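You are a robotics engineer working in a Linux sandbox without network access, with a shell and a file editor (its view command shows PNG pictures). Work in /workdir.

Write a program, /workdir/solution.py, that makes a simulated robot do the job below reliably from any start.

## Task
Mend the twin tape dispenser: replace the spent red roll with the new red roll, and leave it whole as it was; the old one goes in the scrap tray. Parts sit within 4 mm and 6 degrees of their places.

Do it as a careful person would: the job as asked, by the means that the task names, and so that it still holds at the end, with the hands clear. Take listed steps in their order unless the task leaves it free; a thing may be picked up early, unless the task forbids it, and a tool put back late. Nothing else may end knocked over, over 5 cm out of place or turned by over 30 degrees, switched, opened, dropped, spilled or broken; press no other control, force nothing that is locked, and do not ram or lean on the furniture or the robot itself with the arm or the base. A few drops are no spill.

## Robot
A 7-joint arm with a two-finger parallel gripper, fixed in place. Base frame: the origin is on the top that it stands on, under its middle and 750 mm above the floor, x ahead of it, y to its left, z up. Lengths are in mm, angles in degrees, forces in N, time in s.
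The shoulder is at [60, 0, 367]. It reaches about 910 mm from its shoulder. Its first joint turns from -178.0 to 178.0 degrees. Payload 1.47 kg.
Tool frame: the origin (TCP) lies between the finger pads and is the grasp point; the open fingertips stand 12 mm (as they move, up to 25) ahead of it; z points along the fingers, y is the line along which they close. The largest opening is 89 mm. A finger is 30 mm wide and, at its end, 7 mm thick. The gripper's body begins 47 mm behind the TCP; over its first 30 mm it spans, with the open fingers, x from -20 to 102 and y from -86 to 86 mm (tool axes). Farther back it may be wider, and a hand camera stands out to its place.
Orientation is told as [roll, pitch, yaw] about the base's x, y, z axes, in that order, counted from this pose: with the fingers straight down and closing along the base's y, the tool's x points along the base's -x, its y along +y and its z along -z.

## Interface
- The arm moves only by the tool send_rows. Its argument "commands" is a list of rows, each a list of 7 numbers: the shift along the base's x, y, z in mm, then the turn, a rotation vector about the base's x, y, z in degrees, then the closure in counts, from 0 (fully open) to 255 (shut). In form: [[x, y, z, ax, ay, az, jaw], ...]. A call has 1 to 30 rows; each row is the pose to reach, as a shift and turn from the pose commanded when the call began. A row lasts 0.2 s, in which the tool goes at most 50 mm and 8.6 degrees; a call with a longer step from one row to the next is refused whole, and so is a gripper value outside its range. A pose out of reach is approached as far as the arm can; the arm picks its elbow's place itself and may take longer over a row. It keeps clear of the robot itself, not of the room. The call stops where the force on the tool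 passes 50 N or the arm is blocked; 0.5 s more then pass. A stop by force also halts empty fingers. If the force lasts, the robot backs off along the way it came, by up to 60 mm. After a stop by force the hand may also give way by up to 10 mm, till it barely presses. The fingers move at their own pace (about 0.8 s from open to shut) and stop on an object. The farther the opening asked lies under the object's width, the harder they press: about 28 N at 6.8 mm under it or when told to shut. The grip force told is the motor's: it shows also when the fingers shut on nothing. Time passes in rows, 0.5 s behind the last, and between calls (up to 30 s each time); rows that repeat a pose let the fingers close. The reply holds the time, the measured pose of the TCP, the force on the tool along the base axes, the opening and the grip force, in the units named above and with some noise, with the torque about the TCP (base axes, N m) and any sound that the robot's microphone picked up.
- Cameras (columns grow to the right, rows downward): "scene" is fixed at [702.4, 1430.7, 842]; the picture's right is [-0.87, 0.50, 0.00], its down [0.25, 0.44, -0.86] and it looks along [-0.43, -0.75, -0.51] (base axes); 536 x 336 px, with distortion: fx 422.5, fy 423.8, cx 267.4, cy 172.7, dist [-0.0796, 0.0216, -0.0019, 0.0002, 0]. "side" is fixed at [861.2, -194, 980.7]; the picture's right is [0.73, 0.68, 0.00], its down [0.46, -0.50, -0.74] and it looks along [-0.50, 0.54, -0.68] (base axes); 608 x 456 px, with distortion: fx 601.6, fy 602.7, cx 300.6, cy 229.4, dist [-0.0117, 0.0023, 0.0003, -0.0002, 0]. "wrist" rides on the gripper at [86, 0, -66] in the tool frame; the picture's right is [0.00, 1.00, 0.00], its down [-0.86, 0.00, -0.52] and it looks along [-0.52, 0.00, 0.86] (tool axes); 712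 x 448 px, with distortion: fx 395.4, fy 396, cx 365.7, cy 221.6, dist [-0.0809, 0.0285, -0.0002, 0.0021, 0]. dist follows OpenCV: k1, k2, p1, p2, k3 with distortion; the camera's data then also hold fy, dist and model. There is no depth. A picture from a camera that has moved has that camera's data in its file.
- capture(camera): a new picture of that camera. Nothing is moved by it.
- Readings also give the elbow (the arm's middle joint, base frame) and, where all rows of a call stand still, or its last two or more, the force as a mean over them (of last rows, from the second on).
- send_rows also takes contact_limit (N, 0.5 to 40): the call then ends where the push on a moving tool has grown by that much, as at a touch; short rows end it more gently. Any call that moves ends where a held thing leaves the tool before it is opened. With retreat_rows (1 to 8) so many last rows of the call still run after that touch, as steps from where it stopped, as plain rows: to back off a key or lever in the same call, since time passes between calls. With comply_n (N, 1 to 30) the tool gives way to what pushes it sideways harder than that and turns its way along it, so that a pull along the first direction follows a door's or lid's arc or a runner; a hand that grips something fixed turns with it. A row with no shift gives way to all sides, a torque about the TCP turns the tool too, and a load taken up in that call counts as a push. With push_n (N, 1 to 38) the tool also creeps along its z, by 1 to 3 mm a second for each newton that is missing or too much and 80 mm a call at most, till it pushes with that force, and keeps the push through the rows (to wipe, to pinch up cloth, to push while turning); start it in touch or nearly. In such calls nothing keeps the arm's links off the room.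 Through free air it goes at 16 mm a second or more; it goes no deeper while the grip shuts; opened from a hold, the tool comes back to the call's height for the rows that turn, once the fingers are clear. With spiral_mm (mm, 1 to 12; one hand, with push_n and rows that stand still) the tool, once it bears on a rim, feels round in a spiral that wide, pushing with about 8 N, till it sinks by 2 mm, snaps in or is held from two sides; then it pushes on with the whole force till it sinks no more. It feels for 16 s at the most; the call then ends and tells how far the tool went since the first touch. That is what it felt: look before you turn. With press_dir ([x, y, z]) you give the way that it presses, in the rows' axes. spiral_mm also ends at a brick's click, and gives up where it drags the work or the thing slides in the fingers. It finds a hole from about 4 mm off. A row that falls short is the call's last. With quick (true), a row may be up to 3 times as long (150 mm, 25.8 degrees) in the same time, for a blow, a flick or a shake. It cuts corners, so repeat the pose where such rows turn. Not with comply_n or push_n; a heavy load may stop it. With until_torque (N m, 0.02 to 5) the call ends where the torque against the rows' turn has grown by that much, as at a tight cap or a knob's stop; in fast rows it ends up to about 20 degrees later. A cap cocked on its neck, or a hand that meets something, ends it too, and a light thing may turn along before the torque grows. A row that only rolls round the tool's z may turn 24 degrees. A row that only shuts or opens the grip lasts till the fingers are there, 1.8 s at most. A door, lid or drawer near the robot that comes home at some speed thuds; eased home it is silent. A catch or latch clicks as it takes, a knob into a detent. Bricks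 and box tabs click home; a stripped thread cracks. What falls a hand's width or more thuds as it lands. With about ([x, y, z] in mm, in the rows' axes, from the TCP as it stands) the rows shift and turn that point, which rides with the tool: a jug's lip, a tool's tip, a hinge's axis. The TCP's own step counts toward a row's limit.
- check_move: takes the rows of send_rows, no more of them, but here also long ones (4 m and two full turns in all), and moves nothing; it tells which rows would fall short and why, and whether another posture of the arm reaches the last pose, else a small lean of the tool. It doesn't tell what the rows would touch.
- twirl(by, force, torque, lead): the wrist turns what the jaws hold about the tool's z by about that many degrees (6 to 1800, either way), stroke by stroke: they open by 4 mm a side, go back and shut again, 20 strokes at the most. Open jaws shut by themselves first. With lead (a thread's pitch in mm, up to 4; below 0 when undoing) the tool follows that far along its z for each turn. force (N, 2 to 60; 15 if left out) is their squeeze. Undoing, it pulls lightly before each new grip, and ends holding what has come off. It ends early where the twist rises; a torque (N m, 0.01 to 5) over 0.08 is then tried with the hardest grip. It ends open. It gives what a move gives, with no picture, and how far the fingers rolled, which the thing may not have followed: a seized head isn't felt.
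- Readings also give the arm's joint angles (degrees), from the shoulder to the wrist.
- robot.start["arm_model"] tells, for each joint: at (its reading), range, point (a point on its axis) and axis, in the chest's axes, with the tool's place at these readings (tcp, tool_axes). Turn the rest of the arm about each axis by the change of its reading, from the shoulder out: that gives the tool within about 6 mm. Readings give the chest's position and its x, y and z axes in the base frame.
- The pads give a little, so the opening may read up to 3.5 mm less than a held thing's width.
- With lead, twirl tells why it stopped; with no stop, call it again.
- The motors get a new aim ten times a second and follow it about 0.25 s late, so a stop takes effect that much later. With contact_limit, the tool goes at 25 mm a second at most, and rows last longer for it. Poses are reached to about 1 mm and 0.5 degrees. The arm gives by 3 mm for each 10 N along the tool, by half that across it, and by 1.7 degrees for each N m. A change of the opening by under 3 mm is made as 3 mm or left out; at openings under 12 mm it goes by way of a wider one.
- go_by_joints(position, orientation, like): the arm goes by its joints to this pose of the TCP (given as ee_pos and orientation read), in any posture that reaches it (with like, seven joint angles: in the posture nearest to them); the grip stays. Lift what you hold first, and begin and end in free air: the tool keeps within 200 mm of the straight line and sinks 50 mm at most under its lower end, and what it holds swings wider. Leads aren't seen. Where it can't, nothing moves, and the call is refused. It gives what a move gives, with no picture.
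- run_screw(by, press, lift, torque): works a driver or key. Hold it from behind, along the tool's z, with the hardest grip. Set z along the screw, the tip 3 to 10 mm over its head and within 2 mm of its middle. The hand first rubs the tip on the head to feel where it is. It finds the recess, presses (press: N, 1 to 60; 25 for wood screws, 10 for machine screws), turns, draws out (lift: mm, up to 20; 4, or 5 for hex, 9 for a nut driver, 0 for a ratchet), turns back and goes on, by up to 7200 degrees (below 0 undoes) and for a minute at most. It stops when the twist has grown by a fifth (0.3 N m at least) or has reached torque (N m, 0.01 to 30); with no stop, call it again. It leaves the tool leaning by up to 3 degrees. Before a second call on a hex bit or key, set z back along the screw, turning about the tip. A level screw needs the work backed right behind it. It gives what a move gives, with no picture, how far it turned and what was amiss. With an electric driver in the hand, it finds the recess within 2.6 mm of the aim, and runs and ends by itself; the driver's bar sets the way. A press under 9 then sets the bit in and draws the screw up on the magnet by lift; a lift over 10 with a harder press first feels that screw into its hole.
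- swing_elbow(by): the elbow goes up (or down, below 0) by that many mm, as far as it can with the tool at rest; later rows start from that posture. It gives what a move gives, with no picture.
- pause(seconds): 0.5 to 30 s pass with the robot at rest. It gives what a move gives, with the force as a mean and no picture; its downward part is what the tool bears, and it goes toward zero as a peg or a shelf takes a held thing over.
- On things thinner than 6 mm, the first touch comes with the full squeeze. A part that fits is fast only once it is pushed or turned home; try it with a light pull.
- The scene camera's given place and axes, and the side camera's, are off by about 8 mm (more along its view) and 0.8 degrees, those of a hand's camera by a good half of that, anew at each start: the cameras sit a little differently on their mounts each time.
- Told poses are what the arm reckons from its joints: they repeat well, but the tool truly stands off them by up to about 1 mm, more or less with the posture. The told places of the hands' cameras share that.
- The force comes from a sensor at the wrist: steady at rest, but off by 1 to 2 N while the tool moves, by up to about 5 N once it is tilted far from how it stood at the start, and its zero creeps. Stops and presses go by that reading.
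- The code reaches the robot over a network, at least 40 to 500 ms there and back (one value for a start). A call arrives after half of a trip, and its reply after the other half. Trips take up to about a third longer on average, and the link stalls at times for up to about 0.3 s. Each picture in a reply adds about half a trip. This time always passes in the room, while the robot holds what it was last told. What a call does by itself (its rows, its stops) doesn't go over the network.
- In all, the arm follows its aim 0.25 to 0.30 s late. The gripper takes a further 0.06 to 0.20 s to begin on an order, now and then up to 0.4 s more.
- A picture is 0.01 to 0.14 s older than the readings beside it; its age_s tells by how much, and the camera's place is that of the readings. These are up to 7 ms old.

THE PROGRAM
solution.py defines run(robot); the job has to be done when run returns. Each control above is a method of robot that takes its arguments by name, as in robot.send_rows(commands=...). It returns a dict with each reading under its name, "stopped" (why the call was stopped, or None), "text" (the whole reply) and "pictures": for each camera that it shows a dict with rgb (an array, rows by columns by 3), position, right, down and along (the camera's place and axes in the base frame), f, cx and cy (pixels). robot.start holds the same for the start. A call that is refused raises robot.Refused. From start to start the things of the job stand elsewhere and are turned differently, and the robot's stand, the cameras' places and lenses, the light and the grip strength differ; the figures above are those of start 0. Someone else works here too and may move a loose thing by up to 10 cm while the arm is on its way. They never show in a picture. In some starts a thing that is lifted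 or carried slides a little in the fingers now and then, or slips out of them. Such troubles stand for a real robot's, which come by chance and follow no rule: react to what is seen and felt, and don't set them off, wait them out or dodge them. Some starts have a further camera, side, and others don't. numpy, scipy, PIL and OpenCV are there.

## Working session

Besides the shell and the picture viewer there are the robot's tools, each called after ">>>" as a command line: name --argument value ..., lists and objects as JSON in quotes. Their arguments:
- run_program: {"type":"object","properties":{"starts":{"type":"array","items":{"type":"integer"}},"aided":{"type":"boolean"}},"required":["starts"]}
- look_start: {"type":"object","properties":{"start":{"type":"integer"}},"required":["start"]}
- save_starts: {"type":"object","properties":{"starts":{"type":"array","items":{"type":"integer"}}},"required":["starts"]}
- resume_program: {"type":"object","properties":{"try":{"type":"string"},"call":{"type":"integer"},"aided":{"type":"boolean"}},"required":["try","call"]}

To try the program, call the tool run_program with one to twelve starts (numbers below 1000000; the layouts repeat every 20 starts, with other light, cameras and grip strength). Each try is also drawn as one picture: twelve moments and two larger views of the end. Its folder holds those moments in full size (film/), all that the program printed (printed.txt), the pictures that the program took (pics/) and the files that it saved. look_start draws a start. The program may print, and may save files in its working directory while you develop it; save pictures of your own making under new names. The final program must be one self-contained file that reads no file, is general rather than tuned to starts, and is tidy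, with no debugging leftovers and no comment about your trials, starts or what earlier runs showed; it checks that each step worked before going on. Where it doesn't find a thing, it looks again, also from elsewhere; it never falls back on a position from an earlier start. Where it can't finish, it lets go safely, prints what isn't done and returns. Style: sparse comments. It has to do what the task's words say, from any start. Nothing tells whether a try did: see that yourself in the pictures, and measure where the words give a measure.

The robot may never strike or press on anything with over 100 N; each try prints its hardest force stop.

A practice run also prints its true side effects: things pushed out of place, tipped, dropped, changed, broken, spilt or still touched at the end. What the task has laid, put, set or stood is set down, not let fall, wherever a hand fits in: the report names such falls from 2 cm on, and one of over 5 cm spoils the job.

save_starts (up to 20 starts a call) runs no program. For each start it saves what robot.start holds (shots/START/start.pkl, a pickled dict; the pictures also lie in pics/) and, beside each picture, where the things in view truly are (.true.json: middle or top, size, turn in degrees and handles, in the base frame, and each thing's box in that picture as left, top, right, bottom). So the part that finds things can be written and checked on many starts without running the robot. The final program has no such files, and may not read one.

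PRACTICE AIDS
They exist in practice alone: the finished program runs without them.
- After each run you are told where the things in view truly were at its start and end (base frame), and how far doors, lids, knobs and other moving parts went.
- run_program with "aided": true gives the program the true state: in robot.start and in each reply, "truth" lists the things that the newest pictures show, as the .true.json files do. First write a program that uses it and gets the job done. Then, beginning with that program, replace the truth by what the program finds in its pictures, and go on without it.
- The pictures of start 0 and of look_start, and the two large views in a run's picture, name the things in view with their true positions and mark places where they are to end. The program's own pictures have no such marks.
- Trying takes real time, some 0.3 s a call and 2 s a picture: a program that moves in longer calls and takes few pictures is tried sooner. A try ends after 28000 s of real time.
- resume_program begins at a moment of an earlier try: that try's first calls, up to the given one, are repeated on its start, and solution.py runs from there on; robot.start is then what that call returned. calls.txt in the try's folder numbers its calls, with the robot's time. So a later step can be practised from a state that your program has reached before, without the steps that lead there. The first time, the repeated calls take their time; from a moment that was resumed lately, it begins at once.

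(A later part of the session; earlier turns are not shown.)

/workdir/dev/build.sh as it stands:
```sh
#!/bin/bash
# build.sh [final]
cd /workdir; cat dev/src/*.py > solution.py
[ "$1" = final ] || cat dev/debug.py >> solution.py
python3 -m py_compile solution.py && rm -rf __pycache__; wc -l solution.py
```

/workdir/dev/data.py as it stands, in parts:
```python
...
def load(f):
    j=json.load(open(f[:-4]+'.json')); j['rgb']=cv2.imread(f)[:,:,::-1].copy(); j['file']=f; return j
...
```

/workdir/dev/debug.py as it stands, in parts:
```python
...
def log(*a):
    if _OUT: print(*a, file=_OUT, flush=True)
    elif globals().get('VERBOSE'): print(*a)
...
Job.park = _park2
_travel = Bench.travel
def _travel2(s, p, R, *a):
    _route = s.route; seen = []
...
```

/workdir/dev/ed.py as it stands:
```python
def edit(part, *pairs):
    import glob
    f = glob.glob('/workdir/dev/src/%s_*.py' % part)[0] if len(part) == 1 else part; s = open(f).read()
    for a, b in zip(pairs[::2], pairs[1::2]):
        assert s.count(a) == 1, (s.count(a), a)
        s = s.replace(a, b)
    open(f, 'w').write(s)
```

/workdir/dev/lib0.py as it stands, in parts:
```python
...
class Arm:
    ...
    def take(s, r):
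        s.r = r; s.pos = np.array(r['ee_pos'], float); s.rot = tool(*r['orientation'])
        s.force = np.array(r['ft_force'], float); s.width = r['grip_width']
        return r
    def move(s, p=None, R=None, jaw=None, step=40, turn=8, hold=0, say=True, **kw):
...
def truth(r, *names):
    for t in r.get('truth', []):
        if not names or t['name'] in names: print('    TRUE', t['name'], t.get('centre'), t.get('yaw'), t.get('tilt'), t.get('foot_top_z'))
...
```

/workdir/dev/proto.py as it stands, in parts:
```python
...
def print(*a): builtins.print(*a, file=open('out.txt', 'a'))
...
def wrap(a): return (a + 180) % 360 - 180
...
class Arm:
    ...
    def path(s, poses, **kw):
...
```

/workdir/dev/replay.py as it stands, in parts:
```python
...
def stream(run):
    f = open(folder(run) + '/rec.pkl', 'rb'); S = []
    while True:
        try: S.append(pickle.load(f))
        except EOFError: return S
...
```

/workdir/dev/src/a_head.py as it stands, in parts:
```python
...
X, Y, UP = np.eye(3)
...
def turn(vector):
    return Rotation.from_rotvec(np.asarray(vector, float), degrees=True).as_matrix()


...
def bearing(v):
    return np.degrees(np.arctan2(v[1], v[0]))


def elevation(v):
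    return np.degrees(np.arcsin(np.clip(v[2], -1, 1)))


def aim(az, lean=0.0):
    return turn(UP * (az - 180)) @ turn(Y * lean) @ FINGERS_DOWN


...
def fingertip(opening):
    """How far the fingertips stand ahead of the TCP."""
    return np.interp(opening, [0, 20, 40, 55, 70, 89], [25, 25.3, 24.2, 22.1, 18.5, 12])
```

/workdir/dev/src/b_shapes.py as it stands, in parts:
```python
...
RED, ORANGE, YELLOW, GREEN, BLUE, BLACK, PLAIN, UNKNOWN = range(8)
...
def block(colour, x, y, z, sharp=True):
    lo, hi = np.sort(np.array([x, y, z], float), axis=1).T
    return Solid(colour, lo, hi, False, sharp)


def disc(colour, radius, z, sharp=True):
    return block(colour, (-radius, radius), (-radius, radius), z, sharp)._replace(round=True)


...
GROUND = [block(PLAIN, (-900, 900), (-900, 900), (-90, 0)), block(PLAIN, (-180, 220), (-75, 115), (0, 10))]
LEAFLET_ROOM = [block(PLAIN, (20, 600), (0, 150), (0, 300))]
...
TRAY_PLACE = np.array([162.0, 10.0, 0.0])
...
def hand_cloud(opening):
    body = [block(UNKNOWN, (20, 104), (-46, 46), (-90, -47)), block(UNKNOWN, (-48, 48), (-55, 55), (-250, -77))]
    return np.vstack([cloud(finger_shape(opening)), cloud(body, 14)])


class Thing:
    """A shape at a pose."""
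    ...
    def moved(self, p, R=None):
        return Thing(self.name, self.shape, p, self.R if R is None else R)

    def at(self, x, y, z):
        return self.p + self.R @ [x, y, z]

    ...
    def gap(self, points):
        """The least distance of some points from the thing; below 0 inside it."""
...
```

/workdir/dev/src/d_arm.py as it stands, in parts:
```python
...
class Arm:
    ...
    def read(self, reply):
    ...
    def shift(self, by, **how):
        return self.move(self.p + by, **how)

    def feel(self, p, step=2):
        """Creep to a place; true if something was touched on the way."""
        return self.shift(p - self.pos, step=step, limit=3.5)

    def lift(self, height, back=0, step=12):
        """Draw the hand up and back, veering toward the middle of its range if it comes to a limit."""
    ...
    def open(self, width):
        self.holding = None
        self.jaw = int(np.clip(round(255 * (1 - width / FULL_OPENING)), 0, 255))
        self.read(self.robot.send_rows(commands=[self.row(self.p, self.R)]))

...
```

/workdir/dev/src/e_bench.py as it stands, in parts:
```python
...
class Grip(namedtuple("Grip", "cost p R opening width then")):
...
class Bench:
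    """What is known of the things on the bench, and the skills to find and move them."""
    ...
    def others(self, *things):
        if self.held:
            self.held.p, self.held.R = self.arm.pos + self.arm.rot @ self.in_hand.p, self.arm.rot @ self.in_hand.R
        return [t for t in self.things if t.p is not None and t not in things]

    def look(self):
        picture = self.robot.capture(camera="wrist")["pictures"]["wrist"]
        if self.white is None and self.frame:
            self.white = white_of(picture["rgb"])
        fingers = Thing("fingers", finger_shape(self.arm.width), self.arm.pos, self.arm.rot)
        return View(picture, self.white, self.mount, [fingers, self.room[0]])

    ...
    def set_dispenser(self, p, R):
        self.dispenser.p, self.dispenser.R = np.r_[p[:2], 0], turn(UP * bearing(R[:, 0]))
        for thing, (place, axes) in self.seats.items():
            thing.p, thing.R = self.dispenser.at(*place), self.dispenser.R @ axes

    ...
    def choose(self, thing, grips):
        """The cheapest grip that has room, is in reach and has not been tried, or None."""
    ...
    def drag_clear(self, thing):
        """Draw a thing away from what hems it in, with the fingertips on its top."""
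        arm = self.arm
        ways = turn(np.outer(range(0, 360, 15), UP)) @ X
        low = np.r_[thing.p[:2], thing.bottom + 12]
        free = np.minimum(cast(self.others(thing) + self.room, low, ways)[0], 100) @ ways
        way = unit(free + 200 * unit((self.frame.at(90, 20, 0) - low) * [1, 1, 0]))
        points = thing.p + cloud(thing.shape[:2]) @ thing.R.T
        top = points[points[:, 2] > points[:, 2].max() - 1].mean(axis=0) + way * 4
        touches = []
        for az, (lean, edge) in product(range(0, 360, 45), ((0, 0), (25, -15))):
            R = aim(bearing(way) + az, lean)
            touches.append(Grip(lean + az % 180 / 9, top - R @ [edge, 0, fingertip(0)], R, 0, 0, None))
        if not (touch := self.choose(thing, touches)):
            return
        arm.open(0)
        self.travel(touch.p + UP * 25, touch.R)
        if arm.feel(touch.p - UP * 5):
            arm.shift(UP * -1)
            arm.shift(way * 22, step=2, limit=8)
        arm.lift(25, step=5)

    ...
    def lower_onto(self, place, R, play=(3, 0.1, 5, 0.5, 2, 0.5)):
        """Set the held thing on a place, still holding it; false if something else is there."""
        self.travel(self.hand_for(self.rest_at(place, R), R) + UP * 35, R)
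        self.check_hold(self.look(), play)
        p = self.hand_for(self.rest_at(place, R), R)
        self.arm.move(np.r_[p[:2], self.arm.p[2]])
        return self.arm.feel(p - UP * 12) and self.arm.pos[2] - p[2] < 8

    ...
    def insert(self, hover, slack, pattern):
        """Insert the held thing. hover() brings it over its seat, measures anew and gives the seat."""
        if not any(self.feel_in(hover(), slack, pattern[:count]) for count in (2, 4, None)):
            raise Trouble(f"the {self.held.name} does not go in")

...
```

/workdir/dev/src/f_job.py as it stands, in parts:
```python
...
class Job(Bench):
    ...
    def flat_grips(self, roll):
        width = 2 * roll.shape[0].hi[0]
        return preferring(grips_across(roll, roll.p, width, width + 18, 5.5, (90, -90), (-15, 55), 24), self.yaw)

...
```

View /tmp/m.png

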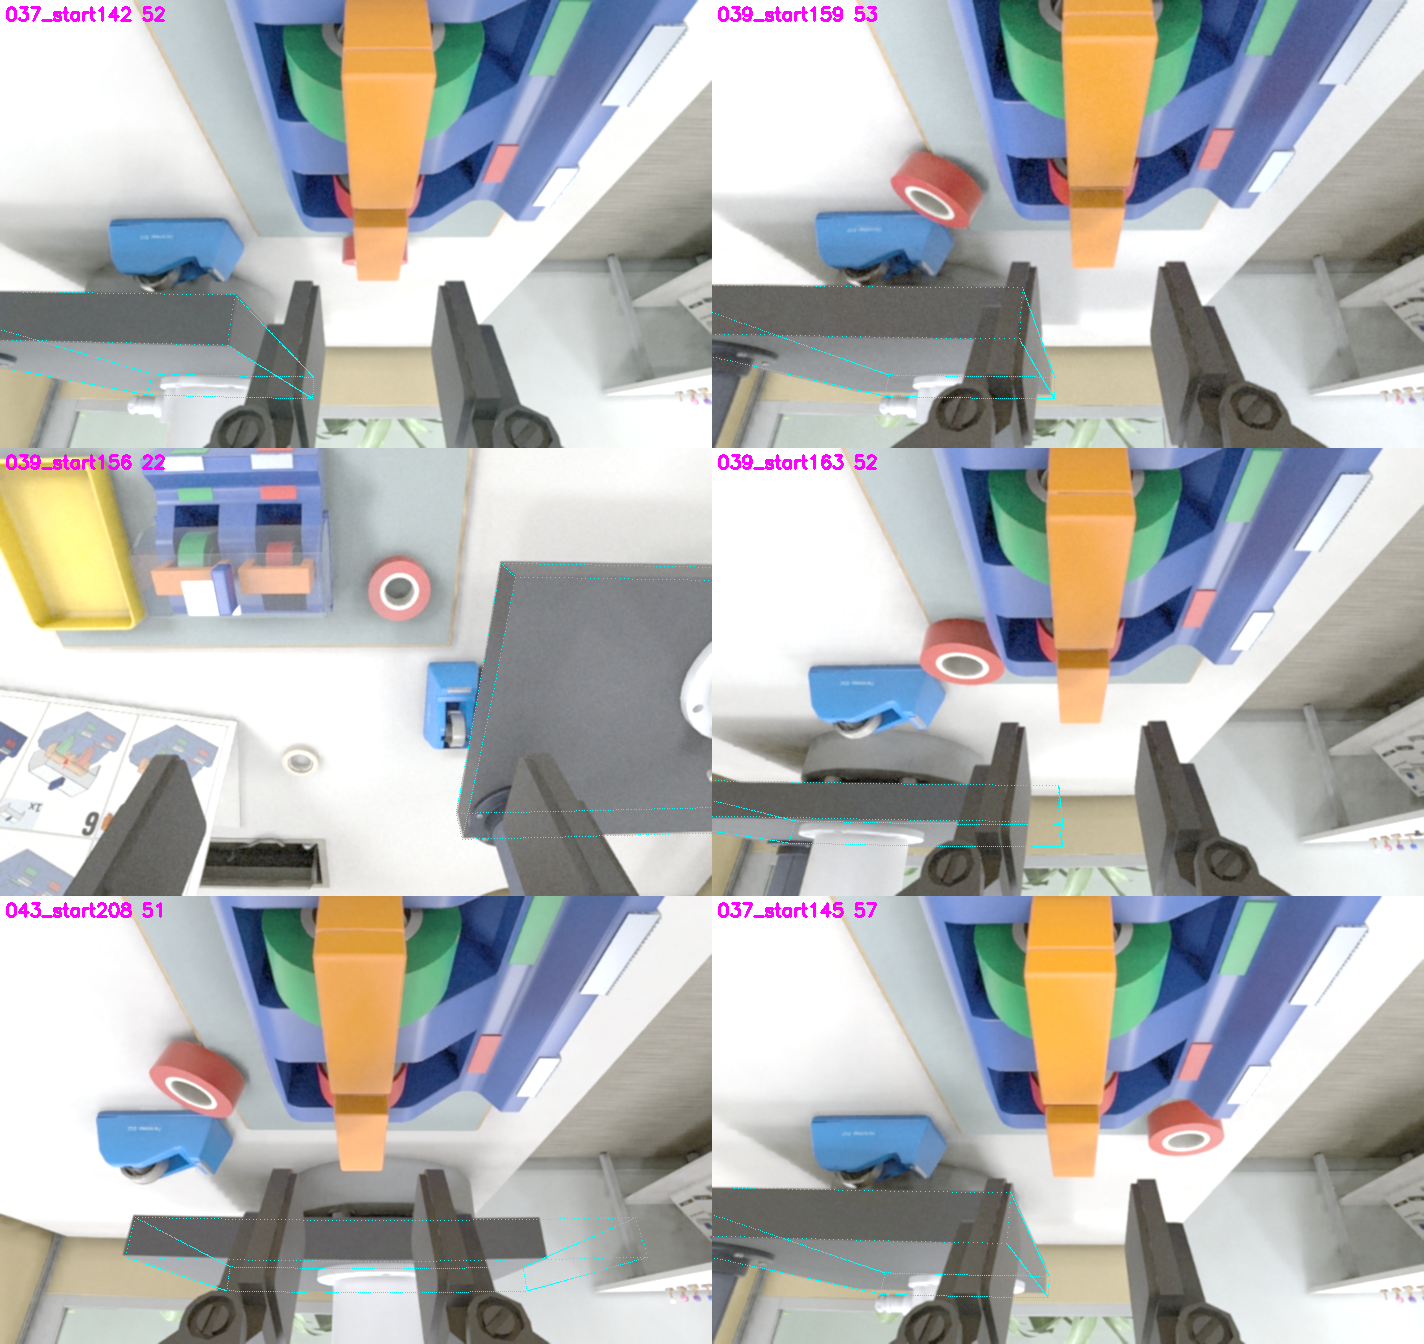

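```bash
cd /workdir && cp -r dev/src dev/keep/src_049 && cat dev/ed.py && cat shots/1/pics/000_scene.true.json | head -c 1200; python3 - <<'E'
import sys; sys.path.insert(0,'/workdir/dev')
from replay import *
# all nudges of the new roll seen so far
import glob
for f in sorted(glob.glob('/workdir/runs/*/rec.pkl')):
    run=f.split('/')[-2]
    if int(run[:3])<27: continue
    try: S=stream(run)
    except Exception as e: continue
    P=[]
    for i,(n,k,d) in enumerate(S):
        if isinstance(d,str): continue
        for t in d.get('truth') or []:
            if t.get('name')=='red roll' and 'centre' in t: P.append((i,np.array(t['centre']),np.array(d['ee_pos']),t.get('tilt')))
    for a,b in zip(P,P[1:]):
        if np.linalg.norm(a[1]-b[1])>15:
            if b[1][2]<30 and np.linalg.norm(b[1]-b[2])>30: print(run,a[0],b[0],a[1],b[1],round(np.linalg.norm(a[1]-b[1])),a[3],b[3])
            break
E
```

```text
def edit(part, *pairs):
    import glob
    f = glob.glob('/workdir/dev/src/%s_*.py' % part)[0] if len(part) == 1 else part; s = open(f).read()
    for a, b in zip(pairs[::2], pairs[1::2]):
        assert s.count(a) == 1, (s.count(a), a)
        s = s.replace(a, b)
    open(f, 'w').write(s)
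{"time_s": 0.0, "things": [{"name": "ribbed spool", "centre": [130.0, 391.0, 54.0], "size": [30.0, 30.0, 48.0], "yaw": 63.0, "tilt": 90, "foot_top_z": [39.0, 69.0]}, {"name": "ribbed spool", "centre": [130.0, 329.0, 54.0], "size": [30.0, 30.0, 48.0], "yaw": 66.0, "tilt": 90, "foot_top_z": [39.0, 69.0]}, {"name": "green roll", "centre": [130.0, 391.0, 54.0], "size": [54.0, 54.0, 19.0], "yaw": 63.0, "tilt": 90, "foot_top_z": [27.0, 81.0], "box": [237, 170, 254, 185]}, {"name": "spool clip", "centre": [130.0, 391.0, 74.0], "size": [49.0, 18.0, 34.0], "yaw": 90.0, "tilt": 0, "foot_top_z": [57.0, 91.0], "box": [238, 166, 252, 183]}, {"name": "red roll", "centre": [168.0, 230.0, 20.0], "size": [54.0, 54.0, 19.0], "yaw": 78.0, "tilt": 0, "foot_top_z": [10.0, 29.0], "box": [202, 151, 218, 167]}, {"name": "spool clip", "centre": [130.0, 329.0, 74.0], "size": [49.0, 18.0, 34.0], "yaw": 90.0, "tilt": 0, "foot_top_z": [57.0, 91.0], "box": [228, 153, 241, 170]}, {"name": "dust hood", "centre": [129.0, 360.0, 77.0], "size": [132.0, 70.0, 70.0], "yaw": 90.0, "tilt": 0, "foot_top_z": [42.0, 112.0], "box": [220, 149, 260, 191]}, {"name": "spent red roll", "centre": [130.0, 329.0, 54.0], "size": [37Traceback (most recent call last):
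  File "<stdin>", line 14, in <module>
KeyError: 'ee_pos'
```

```bash
cd /workdir && python3 - <<'E'
import sys; sys.path.insert(0,'/workdir/dev')
from replay import *
import glob
N=0
for f in sorted(glob.glob('/workdir/runs/*/rec.pkl')):
    run=f.split('/')[-2]
    if int(run[:3])<27: continue
    try: S=stream(run)
    except Exception as e: continue
    P=[]; N+=1
    for i,(n,k,d) in enumerate(S):
        if isinstance(d,str) or 'ee_pos' not in d: continue
        for t in d.get('truth') or []:
            if t.get('name')=='red roll' and 'centre' in t: P.append((i,np.array(t['centre']),np.array(d['ee_pos']),t.get('tilt')))
    for a,b in zip(P,P[1:]):
        if np.linalg.norm(a[1]-b[1])>15:
            if b[1][2]<30 and np.linalg.norm(b[1]-b[2])>30: print(run,a[0],b[0],a[1],b[1],round(np.linalg.norm(a[1]-b[1])),a[3],b[3])
            break
print(N)
E
```

```text
043_start208 118 119 [263. 123.  17.] [347. 166.  10.] 95 16 0
049_start281 116 117 [168. 230.  20.] [ 99. 223.  20.] 69 0 0
93
```

```bash
cd /workdir && python3 - <<'E'
import sys; sys.path.insert(0,'dev')
from ed import edit
edit('b','''ROBOT_STAND = [block(PLAIN, (-130, 135), (-175, 210), (0, 87)), block(PLAIN, (-130, 130), (-70, 70), (0, 420))]''',
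'''ROBOT_STAND = [disc(PLAIN, 130, (0, 69)), block(PLAIN, (-137, 137), (-137, 215), (69, 102)),
               block(PLAIN, (-130, 130), (-70, 70), (102, 420)), block(PLAIN, (-130, -70), (145, 205), (102, 900))]''')
E
cat > dev/cover.py <<'E'
"""cover.py layouts...: offline map of new-roll places: G grip, 1-4 drags then grip, x nothing"""
import sys, json, pickle, glob, numpy as np
G={}
exec(''.join(open(f).read() for f in sorted(glob.glob('/workdir/dev/src/*.py'))),G); globals().update({k:v for k,v in G.items() if k[0]!='_'})
class Rob:
    def __init__(s,n): s.start=pickle.load(open('/workdir/shots/%d/start.pkl'%n,'rb'))
def setup(n):
    job=Job(Rob(n)); T={}
    for f in glob.glob('/workdir/shots/%d/pics/*.true.json'%n):
        for t in json.load(open(f))['things']:
            if 'centre' in t: T[t['name']]=t
    d=np.array(T['twin tape dispenser']['centre']); yaw=90*round(bearing(np.array(T['scrap tray']['centre'])-d)/90)
    job.set_dispenser(d,turn(UP*yaw)); f=job.frame=job.dispenser.moved(job.dispenser.p)
    job.room[1:]=[Thing('ground',GROUND,f.p,f.R),Thing('leaflet',LEAFLET_ROOM,f.at(0,140,0),f.R@turn(X*-24))]
    job.tray.p,job.tray.R=f.at(*TRAY_PLACE),f.R
    for t,p in ((job.hood,(298,98,62)),(job.clip,(300,-12,25)),(job.spent,(162,48,24))): job.seats.pop(t); t.p=f.at(*p)
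    job.arm.reaches=lambda p,R: True
    return job,T
def place(job,p):
    q=(p-job.frame.p)@job.frame.R; on=-180<q[0]<220 and -75<q[1]<115
    job.new.p,job.new.R=np.r_[p[:2],9.5+10*on],np.eye(3)
    edge=max(-180-q[0],q[0]-220,-75-q[1],q[1]-115)
    if 0<edge<25:
        out=job.frame.R@[[-1,0,0],[1,0,0],[0,-1,0],[0,1,0]][int(np.argmax([-180-q[0],q[0]-220,-75-q[1],q[1]-115]))]
        a=np.degrees(np.arctan2(10,edge+27)); job.new.R=turn(np.cross(UP,out)*a); job.new.p=job.new.p-UP*job.new.bottom
    return q
def handle(job,p,verbose=False):
    for k in range(5):
        place(job,p)
        g=job.choose(job.new,job.flat_grips(job.new))
        if g:
            if verbose: print('grip az %.0f lean %.0f'%(wrap(bearing(g.R[:,1])+90-job.yaw),elevation(g.R[:,0])),g.cost,g.then,g.p-job.new.p)
            return str(k) if k else '.'
        moves=[]; arm=job.arm
        arm.open=lambda w:None; job.travel=lambda p,R:verbose and print('touch',p-job.new.p,wrap(bearing(R[:,1])+90-job.yaw),elevation(R[:,0])); arm.feel=lambda p,**k:True; arm.shift=lambda d,**k:moves.append(d); arm.lift=lambda *a,**k:None
        job.drag_clear(job.new)
        if not moves: return 'x'
        if verbose: print('drag',moves[-1])
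        p=p+moves[-1]
    return 'y'
if __name__=='__main__':
    for n in map(int,sys.argv[1:]):
        job,T=setup(n); p0=np.array(T['red roll']['centre']); print('layout',n,p0,'rows: base y down from +100, cols: base x -100..100')
        small=Thing('',[block(PLAIN,(-25,25),(-50,50),(0,45))],job.frame.at(-186,184,0),job.frame.R)
        for dy in range(100,-101,-20):
            s=''
            for dx in range(-100,101,20):
                p=p0+[dx,dy,0]; q=place(job,p)
                if np.hypot(dx,dy)>101: s+='  '
                elif q[1]<-105 or min(t.gap(job.new.p[None]) for t in job.others(job.new)+[small,job.room[0]])<27: s+='# '
                else: s+=handle(job,p)+' '
            print('%4d'%(p0[1]+dy),s,flush=True)
E
time (python3 dev/cover.py 1 19 > /tmp/c1.txt & python3 dev/cover.py 13 16 > /tmp/c2.txt; wait); cat /tmp/c1.txt /tmp/c2.txt
```

```text
layout 13 [215. 168.  16.] rows: base y down from +100, cols: base x -100..100
 268           .           
 248     . . . . . . .     
 228   . . . . . . . . .   
 208   # . . . . . . . .   
 188   # . . . . . . . .   
 168 # # . . . . . . . . . 
 148   # . . . . . . . .   
 128   x . . . . . . . .   
 108   x x . . . . . . .   
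  88     x . . . . . .     
  68           .           
layout 16 [100. 286.  20.] rows: base y down from +100, cols: base x -100..100
 386           #           
 366     . . # # # # #     
 346   . . . # # # # # #   
 326   . . . # # # # # #   
 306   . . . . . . . . .   
 286 . . . . . . . . . . . 
 266   # . . . . . . . .   
 246   # # . . . . . . .   
 226   # # 1 1 1 1 . . .   
 206     # x x x 2 . .     
 186           x           Traceback (most recent call last):
  File "/workdir/dev/cover.py", line 43, in <module>
    job,T=setup(n); p0=np.array(T['red roll']['centre']); print('layout',n,p0,'rows: base y down from +100, cols: base x -100..100')
          ~~~~~^^^
  File "/workdir/dev/cover.py", line 12, in setup
    d=np.array(T['twin tape dispenser']['centre']); yaw=90*round(bearing(np.array(T['scrap tray']['centre'])-d)/90)
               ~^^^^^^^^^^^^^^^^^^^^^^^
KeyError: 'twin tape dispenser'

real	3m40.372s
user	3m40.708s
sys	0m0.129s
```

```bash
cd /workdir && python3 - <<'E'
import sys; sys.path.insert(0,'dev')
from ed import edit
edit('b','block(UNKNOWN, (20, 104), (-46, 46), (-90, -47))','block(UNKNOWN, (-20, 104), (-46, 46), (-90, -47))')
edit('e','''        for az, (lean, edge) in product(range(0, 360, 45), ((0, 0), (25, -15))):
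            R = aim(bearing(way) + az, lean)
            touches.append(Grip(lean + az % 180 / 9, top - R @ [edge, 0, fingertip(0)], R, 0, 0, None))
''','''        for az, (lean, edge) in product(range(0, 360, 30), ((0, 0), (0, -13), (25, -15))):
            R = self.aim(az, lean)
            cost = lean - edge + 10 * abs(way @ R[:, 1])
            touches.append(Grip(cost, top - R @ [edge, 0, fingertip(0)], R, 0, 0, None))
''')
edit('/workdir/dev/cover.py',"""d=np.array(T['twin tape dispenser']['centre']); yaw=90*round(bearing(np.array(T['scrap tray']['centre'])-d)/90)""",
"""yaw=90*(n not in (3,6,8)); d=np.array(T['dust hood']['centre'])-turn(UP*yaw)@[0,21,0]""")
E
time (python3 dev/cover.py 1 > /tmp/c1.txt & python3 dev/cover.py 19 > /tmp/c2.txt; wait); cat /tmp/c1.txt /tmp/c2.txt
```

```text
layout 1 [168. 230.  20.] rows: base y down from +100, cols: base x -100..100
 330           #           
 310     # # # # # # #     
 290   # # # # # # # # .   
 270   . . . . . . . . .   
 250   . . . . . . . . .   
 230 . . . . . . . . . . # 
 210   x x x . . . . . .   
 190   x x x . . . . . .   
 170   x x x . . . . . .   
 150     x x 1 . . . .     
 130           .           
layout 19 [ 85. 253.  19.] rows: base y down from +100, cols: base x -100..100
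 353           .           
 333     . . . . . # #     
 313   1 . . . . . # # #   
 293   . . . . . . # # #   
 273   . . . . . . . # #   
 253 . . . . . . . . . . . 
 233   . . 1 . . . . . .   
 213   # # # # # x x . .   
 193   # # # # # x x 1 .   
 173     # # # # x x .     
 153           #           
real	1m19.605s
user	2m15.206s
sys	0m0.144s
```

```bash
cd /workdir && dev/build.sh
```

```text
1631 solution.py
```

>>> run_program --starts '[281,299,296,293]' --aided true

```text
start 281: the program ran to its end; ended at 471 s after 284 calls; force stops 0; side effects: none; picture: runs/050_start281/film.png
truly, at the start (base frame, mm): ribbed spool middle [130.0, 391.0, 54.0], turned 63.0 degrees; ribbed spool middle [130.0, 329.0, 54.0], turned 66.0 degrees; green roll middle [130.0, 391.0, 54.0], turned 63.0 degrees; spool clip middle [130.0, 391.0, 74.0], turned 90.0 degrees; red roll middle [168.0, 230.0, 20.0], turned 78.0 degrees; spool clip middle [130.0, 329.0, 74.0], turned 90.0 degrees; dust hood middle [129.0, 360.0, 77.0], turned 90.0 degrees; spent red roll middle [130.0, 329.0, 54.0], turned 66.0 degrees; scrap tray top [140.0, 522.0, 14.0], turned 90.0 degrees; twin tape dispenser middle [150.0, 360.0, 37.0], turned 90.0 degrees; scrap tray middle [140.0, 522.0, 24.0], turned 90.0 degrees; tape work board middle [130.0, 380.0, 5.0], turned 90.0 degrees; full tape roll middle [-117.0, 343.0, 6.0], turned 90.0 degrees
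truly, at the end (base frame, mm): ribbed spool middle [130.0, 392.0, 54.0], turned 180.0 degrees; ribbed spool middle [129.0, 330.0, 54.0], turned 0.0 degrees; green roll middle [130.0, 392.0, 54.0], turned 180.0 degrees; spool clip middle [130.0, 392.0, 74.0], turned 90.0 degrees; red roll middle [129.0, 330.0, 54.0], turned 180.0 degrees; spool clip middle [130.0, 330.0, 74.0], turned 90.0 degrees; dust hood middle [129.0, 361.0, 77.0], turned 90.0 degrees; spent red roll middle [103.0, 523.0, 24.0], turned 149.0 degrees; scrap tray top [140.0, 522.0, 14.0], turned 90.0 degrees; twin tape dispenser middle [150.0, 361.0, 37.0], turned 90.0 degrees; tape work board middle [130.0, 380.0, 5.0], turned 90.0 degrees; scrap tray middle [140.0, 522.0, 24.0], turned 90.0 degrees; tape dispenser middle [-34.0, 174.0, 22.0], turned 91.0 degrees; full tape roll middle [-117.0, 343.0, 6.0], turned 90.0 degrees
truly, parts that move: top pedestal drawer slides from 0 (shut) to 405 (open) mm: 0 at the start, 0 to 0 on the way, 0 at the end; cable hatch flap turns from 0 (shut) to 100 (open) degrees: 37 at the start, 37 to 37 on the way, 37 at the end
The new red roll is in, clip and hood are back on, and the spent roll is in the tray.

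start 299: the program ran to its end; ended at 489 s after 288 calls; force stops 0; side effects: none; picture: runs/050_start299/film.png
truly, at the start (base frame, mm): ribbed spool middle [180.0, 391.0, 54.0], turned 65.0 degrees; ribbed spool middle [180.0, 329.0, 54.0], turned 66.0 degrees; green roll middle [180.0, 391.0, 54.0], turned 65.0 degrees; spool clip middle [180.0, 391.0, 74.0], turned 90.0 degrees; red roll middle [85.0, 253.0, 19.0], turned -102.0 degrees; spool clip middle [180.0, 329.0, 74.0], turned 90.0 degrees; dust hood middle [179.0, 360.0, 77.0], turned 90.0 degrees; spent red roll middle [180.0, 329.0, 54.0], turned 66.0 degrees; scrap tray top [190.0, 522.0, 14.0], turned 90.0 degrees; twin tape dispenser middle [200.0, 360.0, 37.0], turned 90.0 degrees; tape work board middle [180.0, 380.0, 5.0], turned 90.0 degrees; tape dispenser middle [16.0, 174.0, 22.0], turned 91.0 degrees; scrap tray middle [190.0, 522.0, 24.0], turned 90.0 degrees; full tape roll middle [-67.0, 343.0, 6.0], turned 90.0 degrees
truly, at the end (base frame, mm): ribbed spool middle [179.0, 390.0, 54.0], turned 179.0 degrees; ribbed spool middle [179.0, 328.0, 54.0], turned 1.0 degrees; green roll middle [179.0, 390.0, 54.0], turned 179.0 degrees; spool clip middle [179.0, 390.0, 74.0], turned 91.0 degrees; red roll middle [179.0, 328.0, 54.0], turned 1.0 degrees; spool clip middle [179.0, 328.0, 74.0], turned 91.0 degrees; dust hood middle [178.0, 359.0, 77.0], turned 91.0 degrees; spent red roll middle [152.0, 522.0, 24.0], turned 161.0 degrees; scrap tray top [190.0, 522.0, 14.0], turned 90.0 degrees; twin tape dispenser middle [199.0, 359.0, 37.0], turned 91.0 degrees; tape work board middle [180.0, 380.0, 5.0], turned 90.0 degrees; scrap tray middle [190.0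, 522.0, 24.0], turned 90.0 degrees; tape dispenser middle [16.0, 174.0, 22.0], turned 91.0 degrees; full tape roll middle [-67.0, 343.0, 6.0], turned 90.0 degrees; tape dispenser leaflet middle [-54.0, 630.0, 133.0], turned 91.0 degrees
truly, parts that move: top pedestal drawer slides from 0 (shut) to 405 (open) mm: 0 at the start, 0 to 0 on the way, 0 at the end; cable hatch flap turns from 0 (shut) to 100 (open) degrees: 37 at the start, 37 to 37 on the way, 37 at the end
The new red roll is in, clip and hood are back on, and the spent roll is in the tray.

start 296: the program ran to its end; ended at 464 s after 302 calls; force stops 0; side effects: none; picture: runs/050_start296/film.png
truly, at the start (base frame, mm): ribbed spool middle [130.0, 441.0, 54.0], turned 61.0 degrees; ribbed spool middle [130.0, 379.0, 54.0], turned 64.0 degrees; green roll middle [130.0, 441.0, 54.0], turned 61.0 degrees; spool clip middle [130.0, 441.0, 74.0], turned 90.0 degrees; red roll middle [100.0, 286.0, 20.0], turned -3.0 degrees; spool clip middle [130.0, 379.0, 74.0], turned 90.0 degrees; dust hood middle [129.0, 410.0, 77.0], turned 90.0 degrees; spent red roll middle [130.0, 379.0, 54.0], turned 64.0 degrees; scrap tray top [140.0, 572.0, 14.0], turned 90.0 degrees; twin tape dispenser middle [150.0, 410.0, 37.0], turned 90.0 degrees; tape work board middle [130.0, 430.0, 5.0], turned 90.0 degrees; scrap tray middle [140.0, 572.0, 24.0], turned 90.0 degrees
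truly, at the end (base frame, mm): ribbed spool middle [130.0, 441.0, 54.0], turned 179.0 degrees; ribbed spool middle [130.0, 379.0, 54.0], turned 0.0 degrees; green roll middle [130.0, 441.0, 54.0], turned 179.0 degrees; spool clip middle [130.0, 441.0, 74.0], turned 90.0 degrees; red roll middle [130.0, 379.0, 54.0], turned -180.0 degrees; spool clip middle [130.0, 379.0, 74.0], turned 90.0 degrees; dust hood middle [129.0, 410.0, 77.0], turned 90.0 degrees; spent red roll middle [103.0, 573.0, 24.0], turned 160.0 degrees; scrap tray top [140.0, 572.0, 14.0], turned 90.0 degrees; twin tape dispenser middle [150.0, 410.0, 37.0], turned 90.0 degrees; tape work board middle [130.0, 430.0, 5.0], turned 90.0 degrees; scrap tray middle [140.0, 572.0, 24.0], turned 90.0 degrees; tape spool middle [-49.0, 224.0, 33.0], turned 118.0 degrees; nearly used-up tape roll middle [-49.0, 221.0, 33.0], turned 106.0 degrees; tape dispenser middle [-34.0, 224.0, 22.0], turned 91.0 degrees; full tape roll middle [-117.0, 393.0, 6.0], turned 90.0 degrees
truly, parts that move: top pedestal drawer slides from 0 (shut) to 405 (open) mm: 0 at the start, 0 to 0 on the way, 0 at the end
The new red roll is in, clip and hood are back on, and the spent roll is in the tray.

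start 293: the program ran to its end; ended at 480 s after 287 calls; force stops 0; side effects: none; picture: runs/050_start293/film.png
truly, at the start (base frame, mm): green roll middle [230.0, 391.0, 54.0], turned 67.0 degrees; spool clip middle [230.0, 391.0, 74.0], turned 90.0 degrees; red roll middle [215.0, 168.0, 16.0], turned -87.0 degrees; spool clip middle [230.0, 329.0, 74.0], turned 90.0 degrees; dust hood middle [229.0, 360.0, 77.0], turned 90.0 degrees; spent red roll middle [230.0, 329.0, 54.0], turned 67.0 degrees; scrap tray top [240.0, 522.0, 14.0], turned 90.0 degrees; twin tape dispenser middle [250.0, 360.0, 37.0], turned 90.0 degrees; tape work board middle [230.0, 380.0, 5.0], turned 90.0 degrees
truly, at the end (base frame, mm): ribbed spool middle [229.0, 390.0, 54.0], turned 179.0 degrees; ribbed spool middle [230.0, 328.0, 54.0], turned 0.0 degrees; green roll middle [229.0, 390.0, 54.0], turned 179.0 degrees; spool clip middle [229.0, 390.0, 74.0], turned 90.0 degrees; red roll middle [230.0, 328.0, 54.0], turned -180.0 degrees; spool clip middle [229.0, 328.0, 74.0], turned 90.0 degrees; dust hood middle [228.0, 359.0, 77.0], turned 90.0 degrees; spent red roll middle [202.0, 523.0, 24.0], turned 160.0 degrees; scrap tray top [240.0, 523.0, 14.0], turned 90.0 degrees; twin tape dispenser middle [249.0, 359.0, 37.0], turned 90.0 degrees; tape work board middle [230.0, 380.0, 5.0], turned 90.0 degrees; scrap tray middle [240.0, 523.0, 24.0], turned 90.0 degrees; tape dispenser middle [66.0, 174.0, 22.0], turned 91.0 degrees; full tape roll middle [-17.0, 343.0, 6.0], turned 90.0 degrees; tape dispenser leaflet middle [-24.0, 596.0, 133.0], turned 87.0 degrees
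truly, parts that move: top pedestal drawer slides from 0 (shut) to 405 (open) mm: 0 at the start, 0 to 0 on the way, 0 at the end; cable hatch flap turns from 0 (shut) to 100 (open) degrees: 37 at the start, 37 to 37 on the way, 37 at the end
The new red roll is in, clip and hood are back on, and the spent roll is in the tray.
```

```bash
cd /workdir && python3 dev/sum.py 050; grep -A14 FIT_SPOOL runs/050_start281/out.txt
```

```text
== 050_start281
  refit_hoo  269 447.0 feel True short [-0.3 -0.2 7. ] f [ 0. -0.7 0. ]
  refit_hoo  272 451.1 feel True short [0.5 0.9 4.6] f [ 0.1 -0.6 0.5]
== 050_start293
  survey_be  23 32.8 spot True 0.92/1 new roll at [-193.5 34.7 15.2] rise 77 err [-1.4 0.2 -0.8] tilt 14
  survey_be  27 38.5 spot True 0.91/2 new roll at [-192.3 34.4 15.7] rise 76 err [-0.2 -0.1 -0.3] tilt 14
  fit_spool  115 190.3 spot True 0.91/2 new roll at [-190.9 34.5 15.7] rise 76 err [-0.4 -0.2 -0.3] tilt 14
== 050_start296
  survey_be  22 26.9 spot False 0.00/1
  refit_hoo  289 444.9 feel True short [-0.3 0.2 24.7] f [ 0.6 0.4 -0.4]
  refit_hoo  292 450.3 feel True short [0.4 0.9 4.8] f [0.5 0.2 0.9]
== 050_start299
  survey_be  23 32.1 spot True 0.89/1 new roll at [-108.9 115.3 18.6] rise 69 err [-2.6 2.1 -0.4] tilt 21
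  survey_be  27 37.4 spot True 0.94/2 new roll at [-107.6 113.9 18.7] rise 69 err [-1.3 0.7 -0.3] tilt 21
  park_clip  63 96.1 check_hold [-6.2 -0. 45.8] clip at [306. -13.5 50.6] rise 0 err [ 4.3 4.5 -9.4] tilt 90 [0.19, 0.18, 0.29] SLID [-4.9 0. 9. ]
  fit_spool  116 192.6 spot True 0.92/2 new roll at [-105. 115.1 18.6] rise 69 err [-1.5 0.9 -0.4] tilt 21
  refit_cli  229 384.9 take [-2.3 -0. 35.9] clip at [296.9 -17.4 24.5] rise 0 err [ 0.4 2.8 -0.5] tilt 90 w 17.9 [1.0]
  refit_hoo  276 468.7 feel True short [ 0.6 -0.2 5.4] f [ 0. -1. 0.9]
FIT_SPOOL 110 182.2
   115 189.1 spot True 0.97/2 new roll at [-129.5  -19.4   19.5] rise 90 err [ 0.5  0.1 -0.5] tilt 0
   116 189.1 choose az -35 lean 0 then [90. -0.]
   122 201.3 take [ 0.1  0.  17. ] new roll at [-129.6  -19.4   19.5] rise 90 err [ 0.4  0.  -0.5] tilt 0 w 54.1 [0.96]
   carry new roll [(156, 156), (156, 136)] 126
   127 207.7 check_hold [-1.4 -0.1 17.8] new roll at [-36.4  23.3 107.9] rise 90 err [-0.2  0.3 -1.1] tilt 0 [0.99, 0.96, 0.98]
   129 214.0 feel True short [ 0.4  0.6 11.3] f [ 0.4 -0.5  0.5]
   135 220.1 spot True 0.96/2 new roll at [-33.3  22.7  73.5] rise 90 err [ 0.9  0.7 -0.5] tilt 0
   139 226.0 find_spool spot True spool at [162.5  47.6  37. ] rise 85 err [-0.2 -0.5 -1. ] tilt 176 [0.86, 0.96]
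   140 226.0 choose az -63 lean 5 then [90.  -0.1]
   146 239.2 take [-3.5  0.  30.4] spool at [162.4  48.2  37. ] rise 85 err [-0.3  0.1 -1. ] tilt 176 w 29.9 [0.94]
   carry spool [(131, 159)] 159
   150 244.6 check_hold [-3.5 -0.  29.9] spool at [-33.5  23.2 128.9] rise 90 err [-0.3  1.1 -0.1] tilt 176 [0.19, 0.19, 0.03]
   152 252.7 feel True short [0.3 0.6 7.4] f [ 0.2 -0.3  0.5]
   158 258.6 spot True 0.92/2 new roll at [-32.1  21.9  73.5] rise 90 err [ 0.1 -0.2 -0.5] tilt 0
```

```bash
cd /workdir && python3 - <<'E'
import sys; sys.path.insert(0,'dev')
from ed import edit
edit('/workdir/dev/debug.py','''_travel = Bench.travel
''','''PLATE = {181: ((96, 221), 90), 199: ((120, 226), 90), 193: ((146, 140), 0)}
_survey = Job.survey_bench
def survey_bench(s):
    _survey(s)
    if s.robot.number in PLATE:
        (x, y), az = PLATE[s.robot.number]; t = s.new; R = aim(az); was = t.p
        s.robot.skip = 'seat_roll refit_clip scrap_spent_roll refit_hood'.split()
        g = s.take(t, s.flat_grips); s.arm.lift(20); out = R[:, 0]
        s.lower_onto(np.array([x, y, 10 * (az == 90)]) + out * 22, aim(az, g.then[1])); s.others(); s.held = None; s.arm.open(66); s.arm.shift(UP * 40)
        p = t.p + UP * 34.5 + out * 21
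        s.arm.open(0); s.arm.move(p + UP * 25, R); s.arm.feel(p - UP * 5); s.arm.shift(-UP); s.arm.shift(-out * 22, step=2, limit=8); s.arm.shift(UP * 20 + out * 30); s.arm.shift(UP * 60)
        s.look(); log('!! SHIFTED', s.robot.truth.get('red roll')); t.p = was
Job.survey_bench = survey_bench
_travel = Bench.travel
''')
E
dev/build.sh
```

```text
1644 solution.py
```

>>> run_program --starts '[181,193]' --aided true

```text
start 181: the program ran to its end; ended at 552 s after 332 calls; force stops 2, the hardest at 50 N; side effects: none; picture: runs/051_start181/film.png
truly, at the start (base frame, mm): green roll middle [130.0, 391.0, 54.0], turned 63.0 degrees; spool clip middle [130.0, 391.0, 74.0], turned 90.0 degrees; red roll middle [168.0, 230.0, 20.0], turned 78.0 degrees; spool clip middle [130.0, 329.0, 74.0], turned 90.0 degrees; dust hood middle [129.0, 360.0, 77.0], turned 90.0 degrees; spent red roll middle [130.0, 329.0, 54.0], turned 66.0 degrees; scrap tray top [140.0, 522.0, 14.0], turned 90.0 degrees; twin tape dispenser middle [150.0, 360.0, 37.0], turned 90.0 degrees; tape work board middle [130.0, 380.0, 5.0], turned 90.0 degrees; scrap tray middle [140.0, 522.0, 24.0], turned 90.0 degrees
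truly, at the end (base frame, mm): ribbed spool middle [130.0, 329.0, 54.0], turned 66.0 degrees; green roll middle [130.0, 391.0, 54.0], turned 69.0 degrees; spool clip middle [130.0, 391.0, 74.0], turned 90.0 degrees; red roll middle [113.0, 224.0, 20.0], turned 76.0 degrees; spool clip middle [130.0, 329.0, 74.0], turned 90.0 degrees; dust hood middle [129.0, 360.0, 77.0], turned 90.0 degrees; spent red roll middle [130.0, 329.0, 54.0], turned 66.0 degrees; scrap tray top [140.0, 522.0, 14.0], turned 90.0 degrees; twin tape dispenser middle [150.0, 360.0, 37.0], turned 90.0 degrees; tape work board middle [130.0, 380.0, 5.0], turned 90.0 degrees; tape dispenser middle [-34.0, 174.0, 22.0], turned 91.0 degrees; nearly used-up tape roll middle [-49.0, 171.0, 33.0], turned 106.0 degrees; full tape roll middle [-117.0, 343.0, 6.0], turned 90.0 degrees; scrap tray middle [140.0, 522.0, 24.0], turned 90.0 degrees
survey_bench: the new roll has moved
survey_bench: stopped in row 5: the force on the tool passed its limit at 50 N (the readings are from after the stop); the commanded pose is now the measured one
survey_bench: there is no room to take the new roll
survey_bench: there is no room to take the new roll
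survey_bench: stopped in row 5: the force on the tool passed its limit at 50 N (the readings are from after the stop); the commanded pose is now the measured one
survey_bench: there is no room to take the new roll
survey_bench: there is no room to take the new roll
survey_bench: there is no room to take the new roll
survey_bench: there is no room to take the new roll
survey_bench: there is no room to take the new roll
Stopped, since there is no room to take the new roll. Not done: find the things; take off the hood; take off the clip; take the spent roll off its spool; click the new roll onto the spool; seat the new roll; put the clip back; leave the spent roll in the tray; put the hood back; bring the hand clear.

start 193: the program ran to its end; ended at 118 s after 73 calls; force stops 0; side effects: none; picture: runs/051_start193/film.png
truly, at the start (base frame, mm): ribbed spool middle [230.0, 391.0, 54.0], turned 67.0 degrees; ribbed spool middle [230.0, 329.0, 54.0], turned 67.0 degrees; green roll middle [230.0, 391.0, 54.0], turned 67.0 degrees; spool clip middle [230.0, 391.0, 74.0], turned 90.0 degrees; red roll middle [215.0, 168.0, 16.0], turned -87.0 degrees; spool clip middle [230.0, 329.0, 74.0], turned 90.0 degrees; dust hood middle [229.0, 360.0, 77.0], turned 90.0 degrees; spent red roll middle [230.0, 329.0, 54.0], turned 67.0 degrees; scrap tray top [240.0, 522.0, 14.0], turned 90.0 degrees; twin tape dispenser middle [250.0, 360.0, 37.0], turned 90.0 degrees; scrap tray middle [240.0, 522.0, 24.0], turned 90.0 degrees; tape work board middle [230.0, 380.0, 5.0], turned 90.0 degrees; tape dispenser leaflet middle [-24.0, 596.0, 133.0], turned 87.0 degrees
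truly, at the end (base frame, mm): ribbed spool middle [230.0, 391.0, 54.0], turned 67.0 degrees; ribbed spool middle [230.0, 329.0, 54.0], turned 67.0 degrees; green roll middle [230.0, 391.0, 54.0], turned 67.0 degrees; spool clip middle [230.0, 391.0, 74.0], turned 90.0 degrees; red roll middle [166.0, 135.0, 10.0], turned -86.0 degrees; spool clip middle [230.0, 329.0, 74.0], turned 90.0 degrees; dust hood middle [229.0, 360.0, 77.0], turned 90.0 degrees; spent red roll middle [230.0, 329.0, 54.0], turned 67.0 degrees; scrap tray top [240.0, 522.0, 14.0], turned 90.0 degrees; tape dispenser middle [66.0, 174.0, 22.0], turned 91.0 degrees; twin tape dispenser middle [250.0, 360.0, 37.0], turned 90.0 degrees; tape work board middle [230.0, 380.0, 5.0], turned 90.0 degrees; full tape roll middle [-17.0, 343.0, 6.0], turned 90.0 degrees; scrap tray middle [240.0, 522.0, 24.0], turned 90.0 degrees
park_hood: a pose is out of reach
park_hood: a pose is out of reach
park_hood: a pose is out of reach
park_hood: a pose is out of reach
park_hood: a pose is out of reach
park_hood: a pose is out of reach
park_hood: a pose is out of reach
park_hood: a pose is out of reach
park_hood: a pose is out of reach
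park_hood: a pose is out of reach
Stopped, since a pose is out of reach. Not done: take off the hood; take off the clip; take the spent roll off its spool; click the new roll onto the spool; seat the new roll; put the clip back; leave the spent roll in the tray; put the hood back; bring the hand clear.
```

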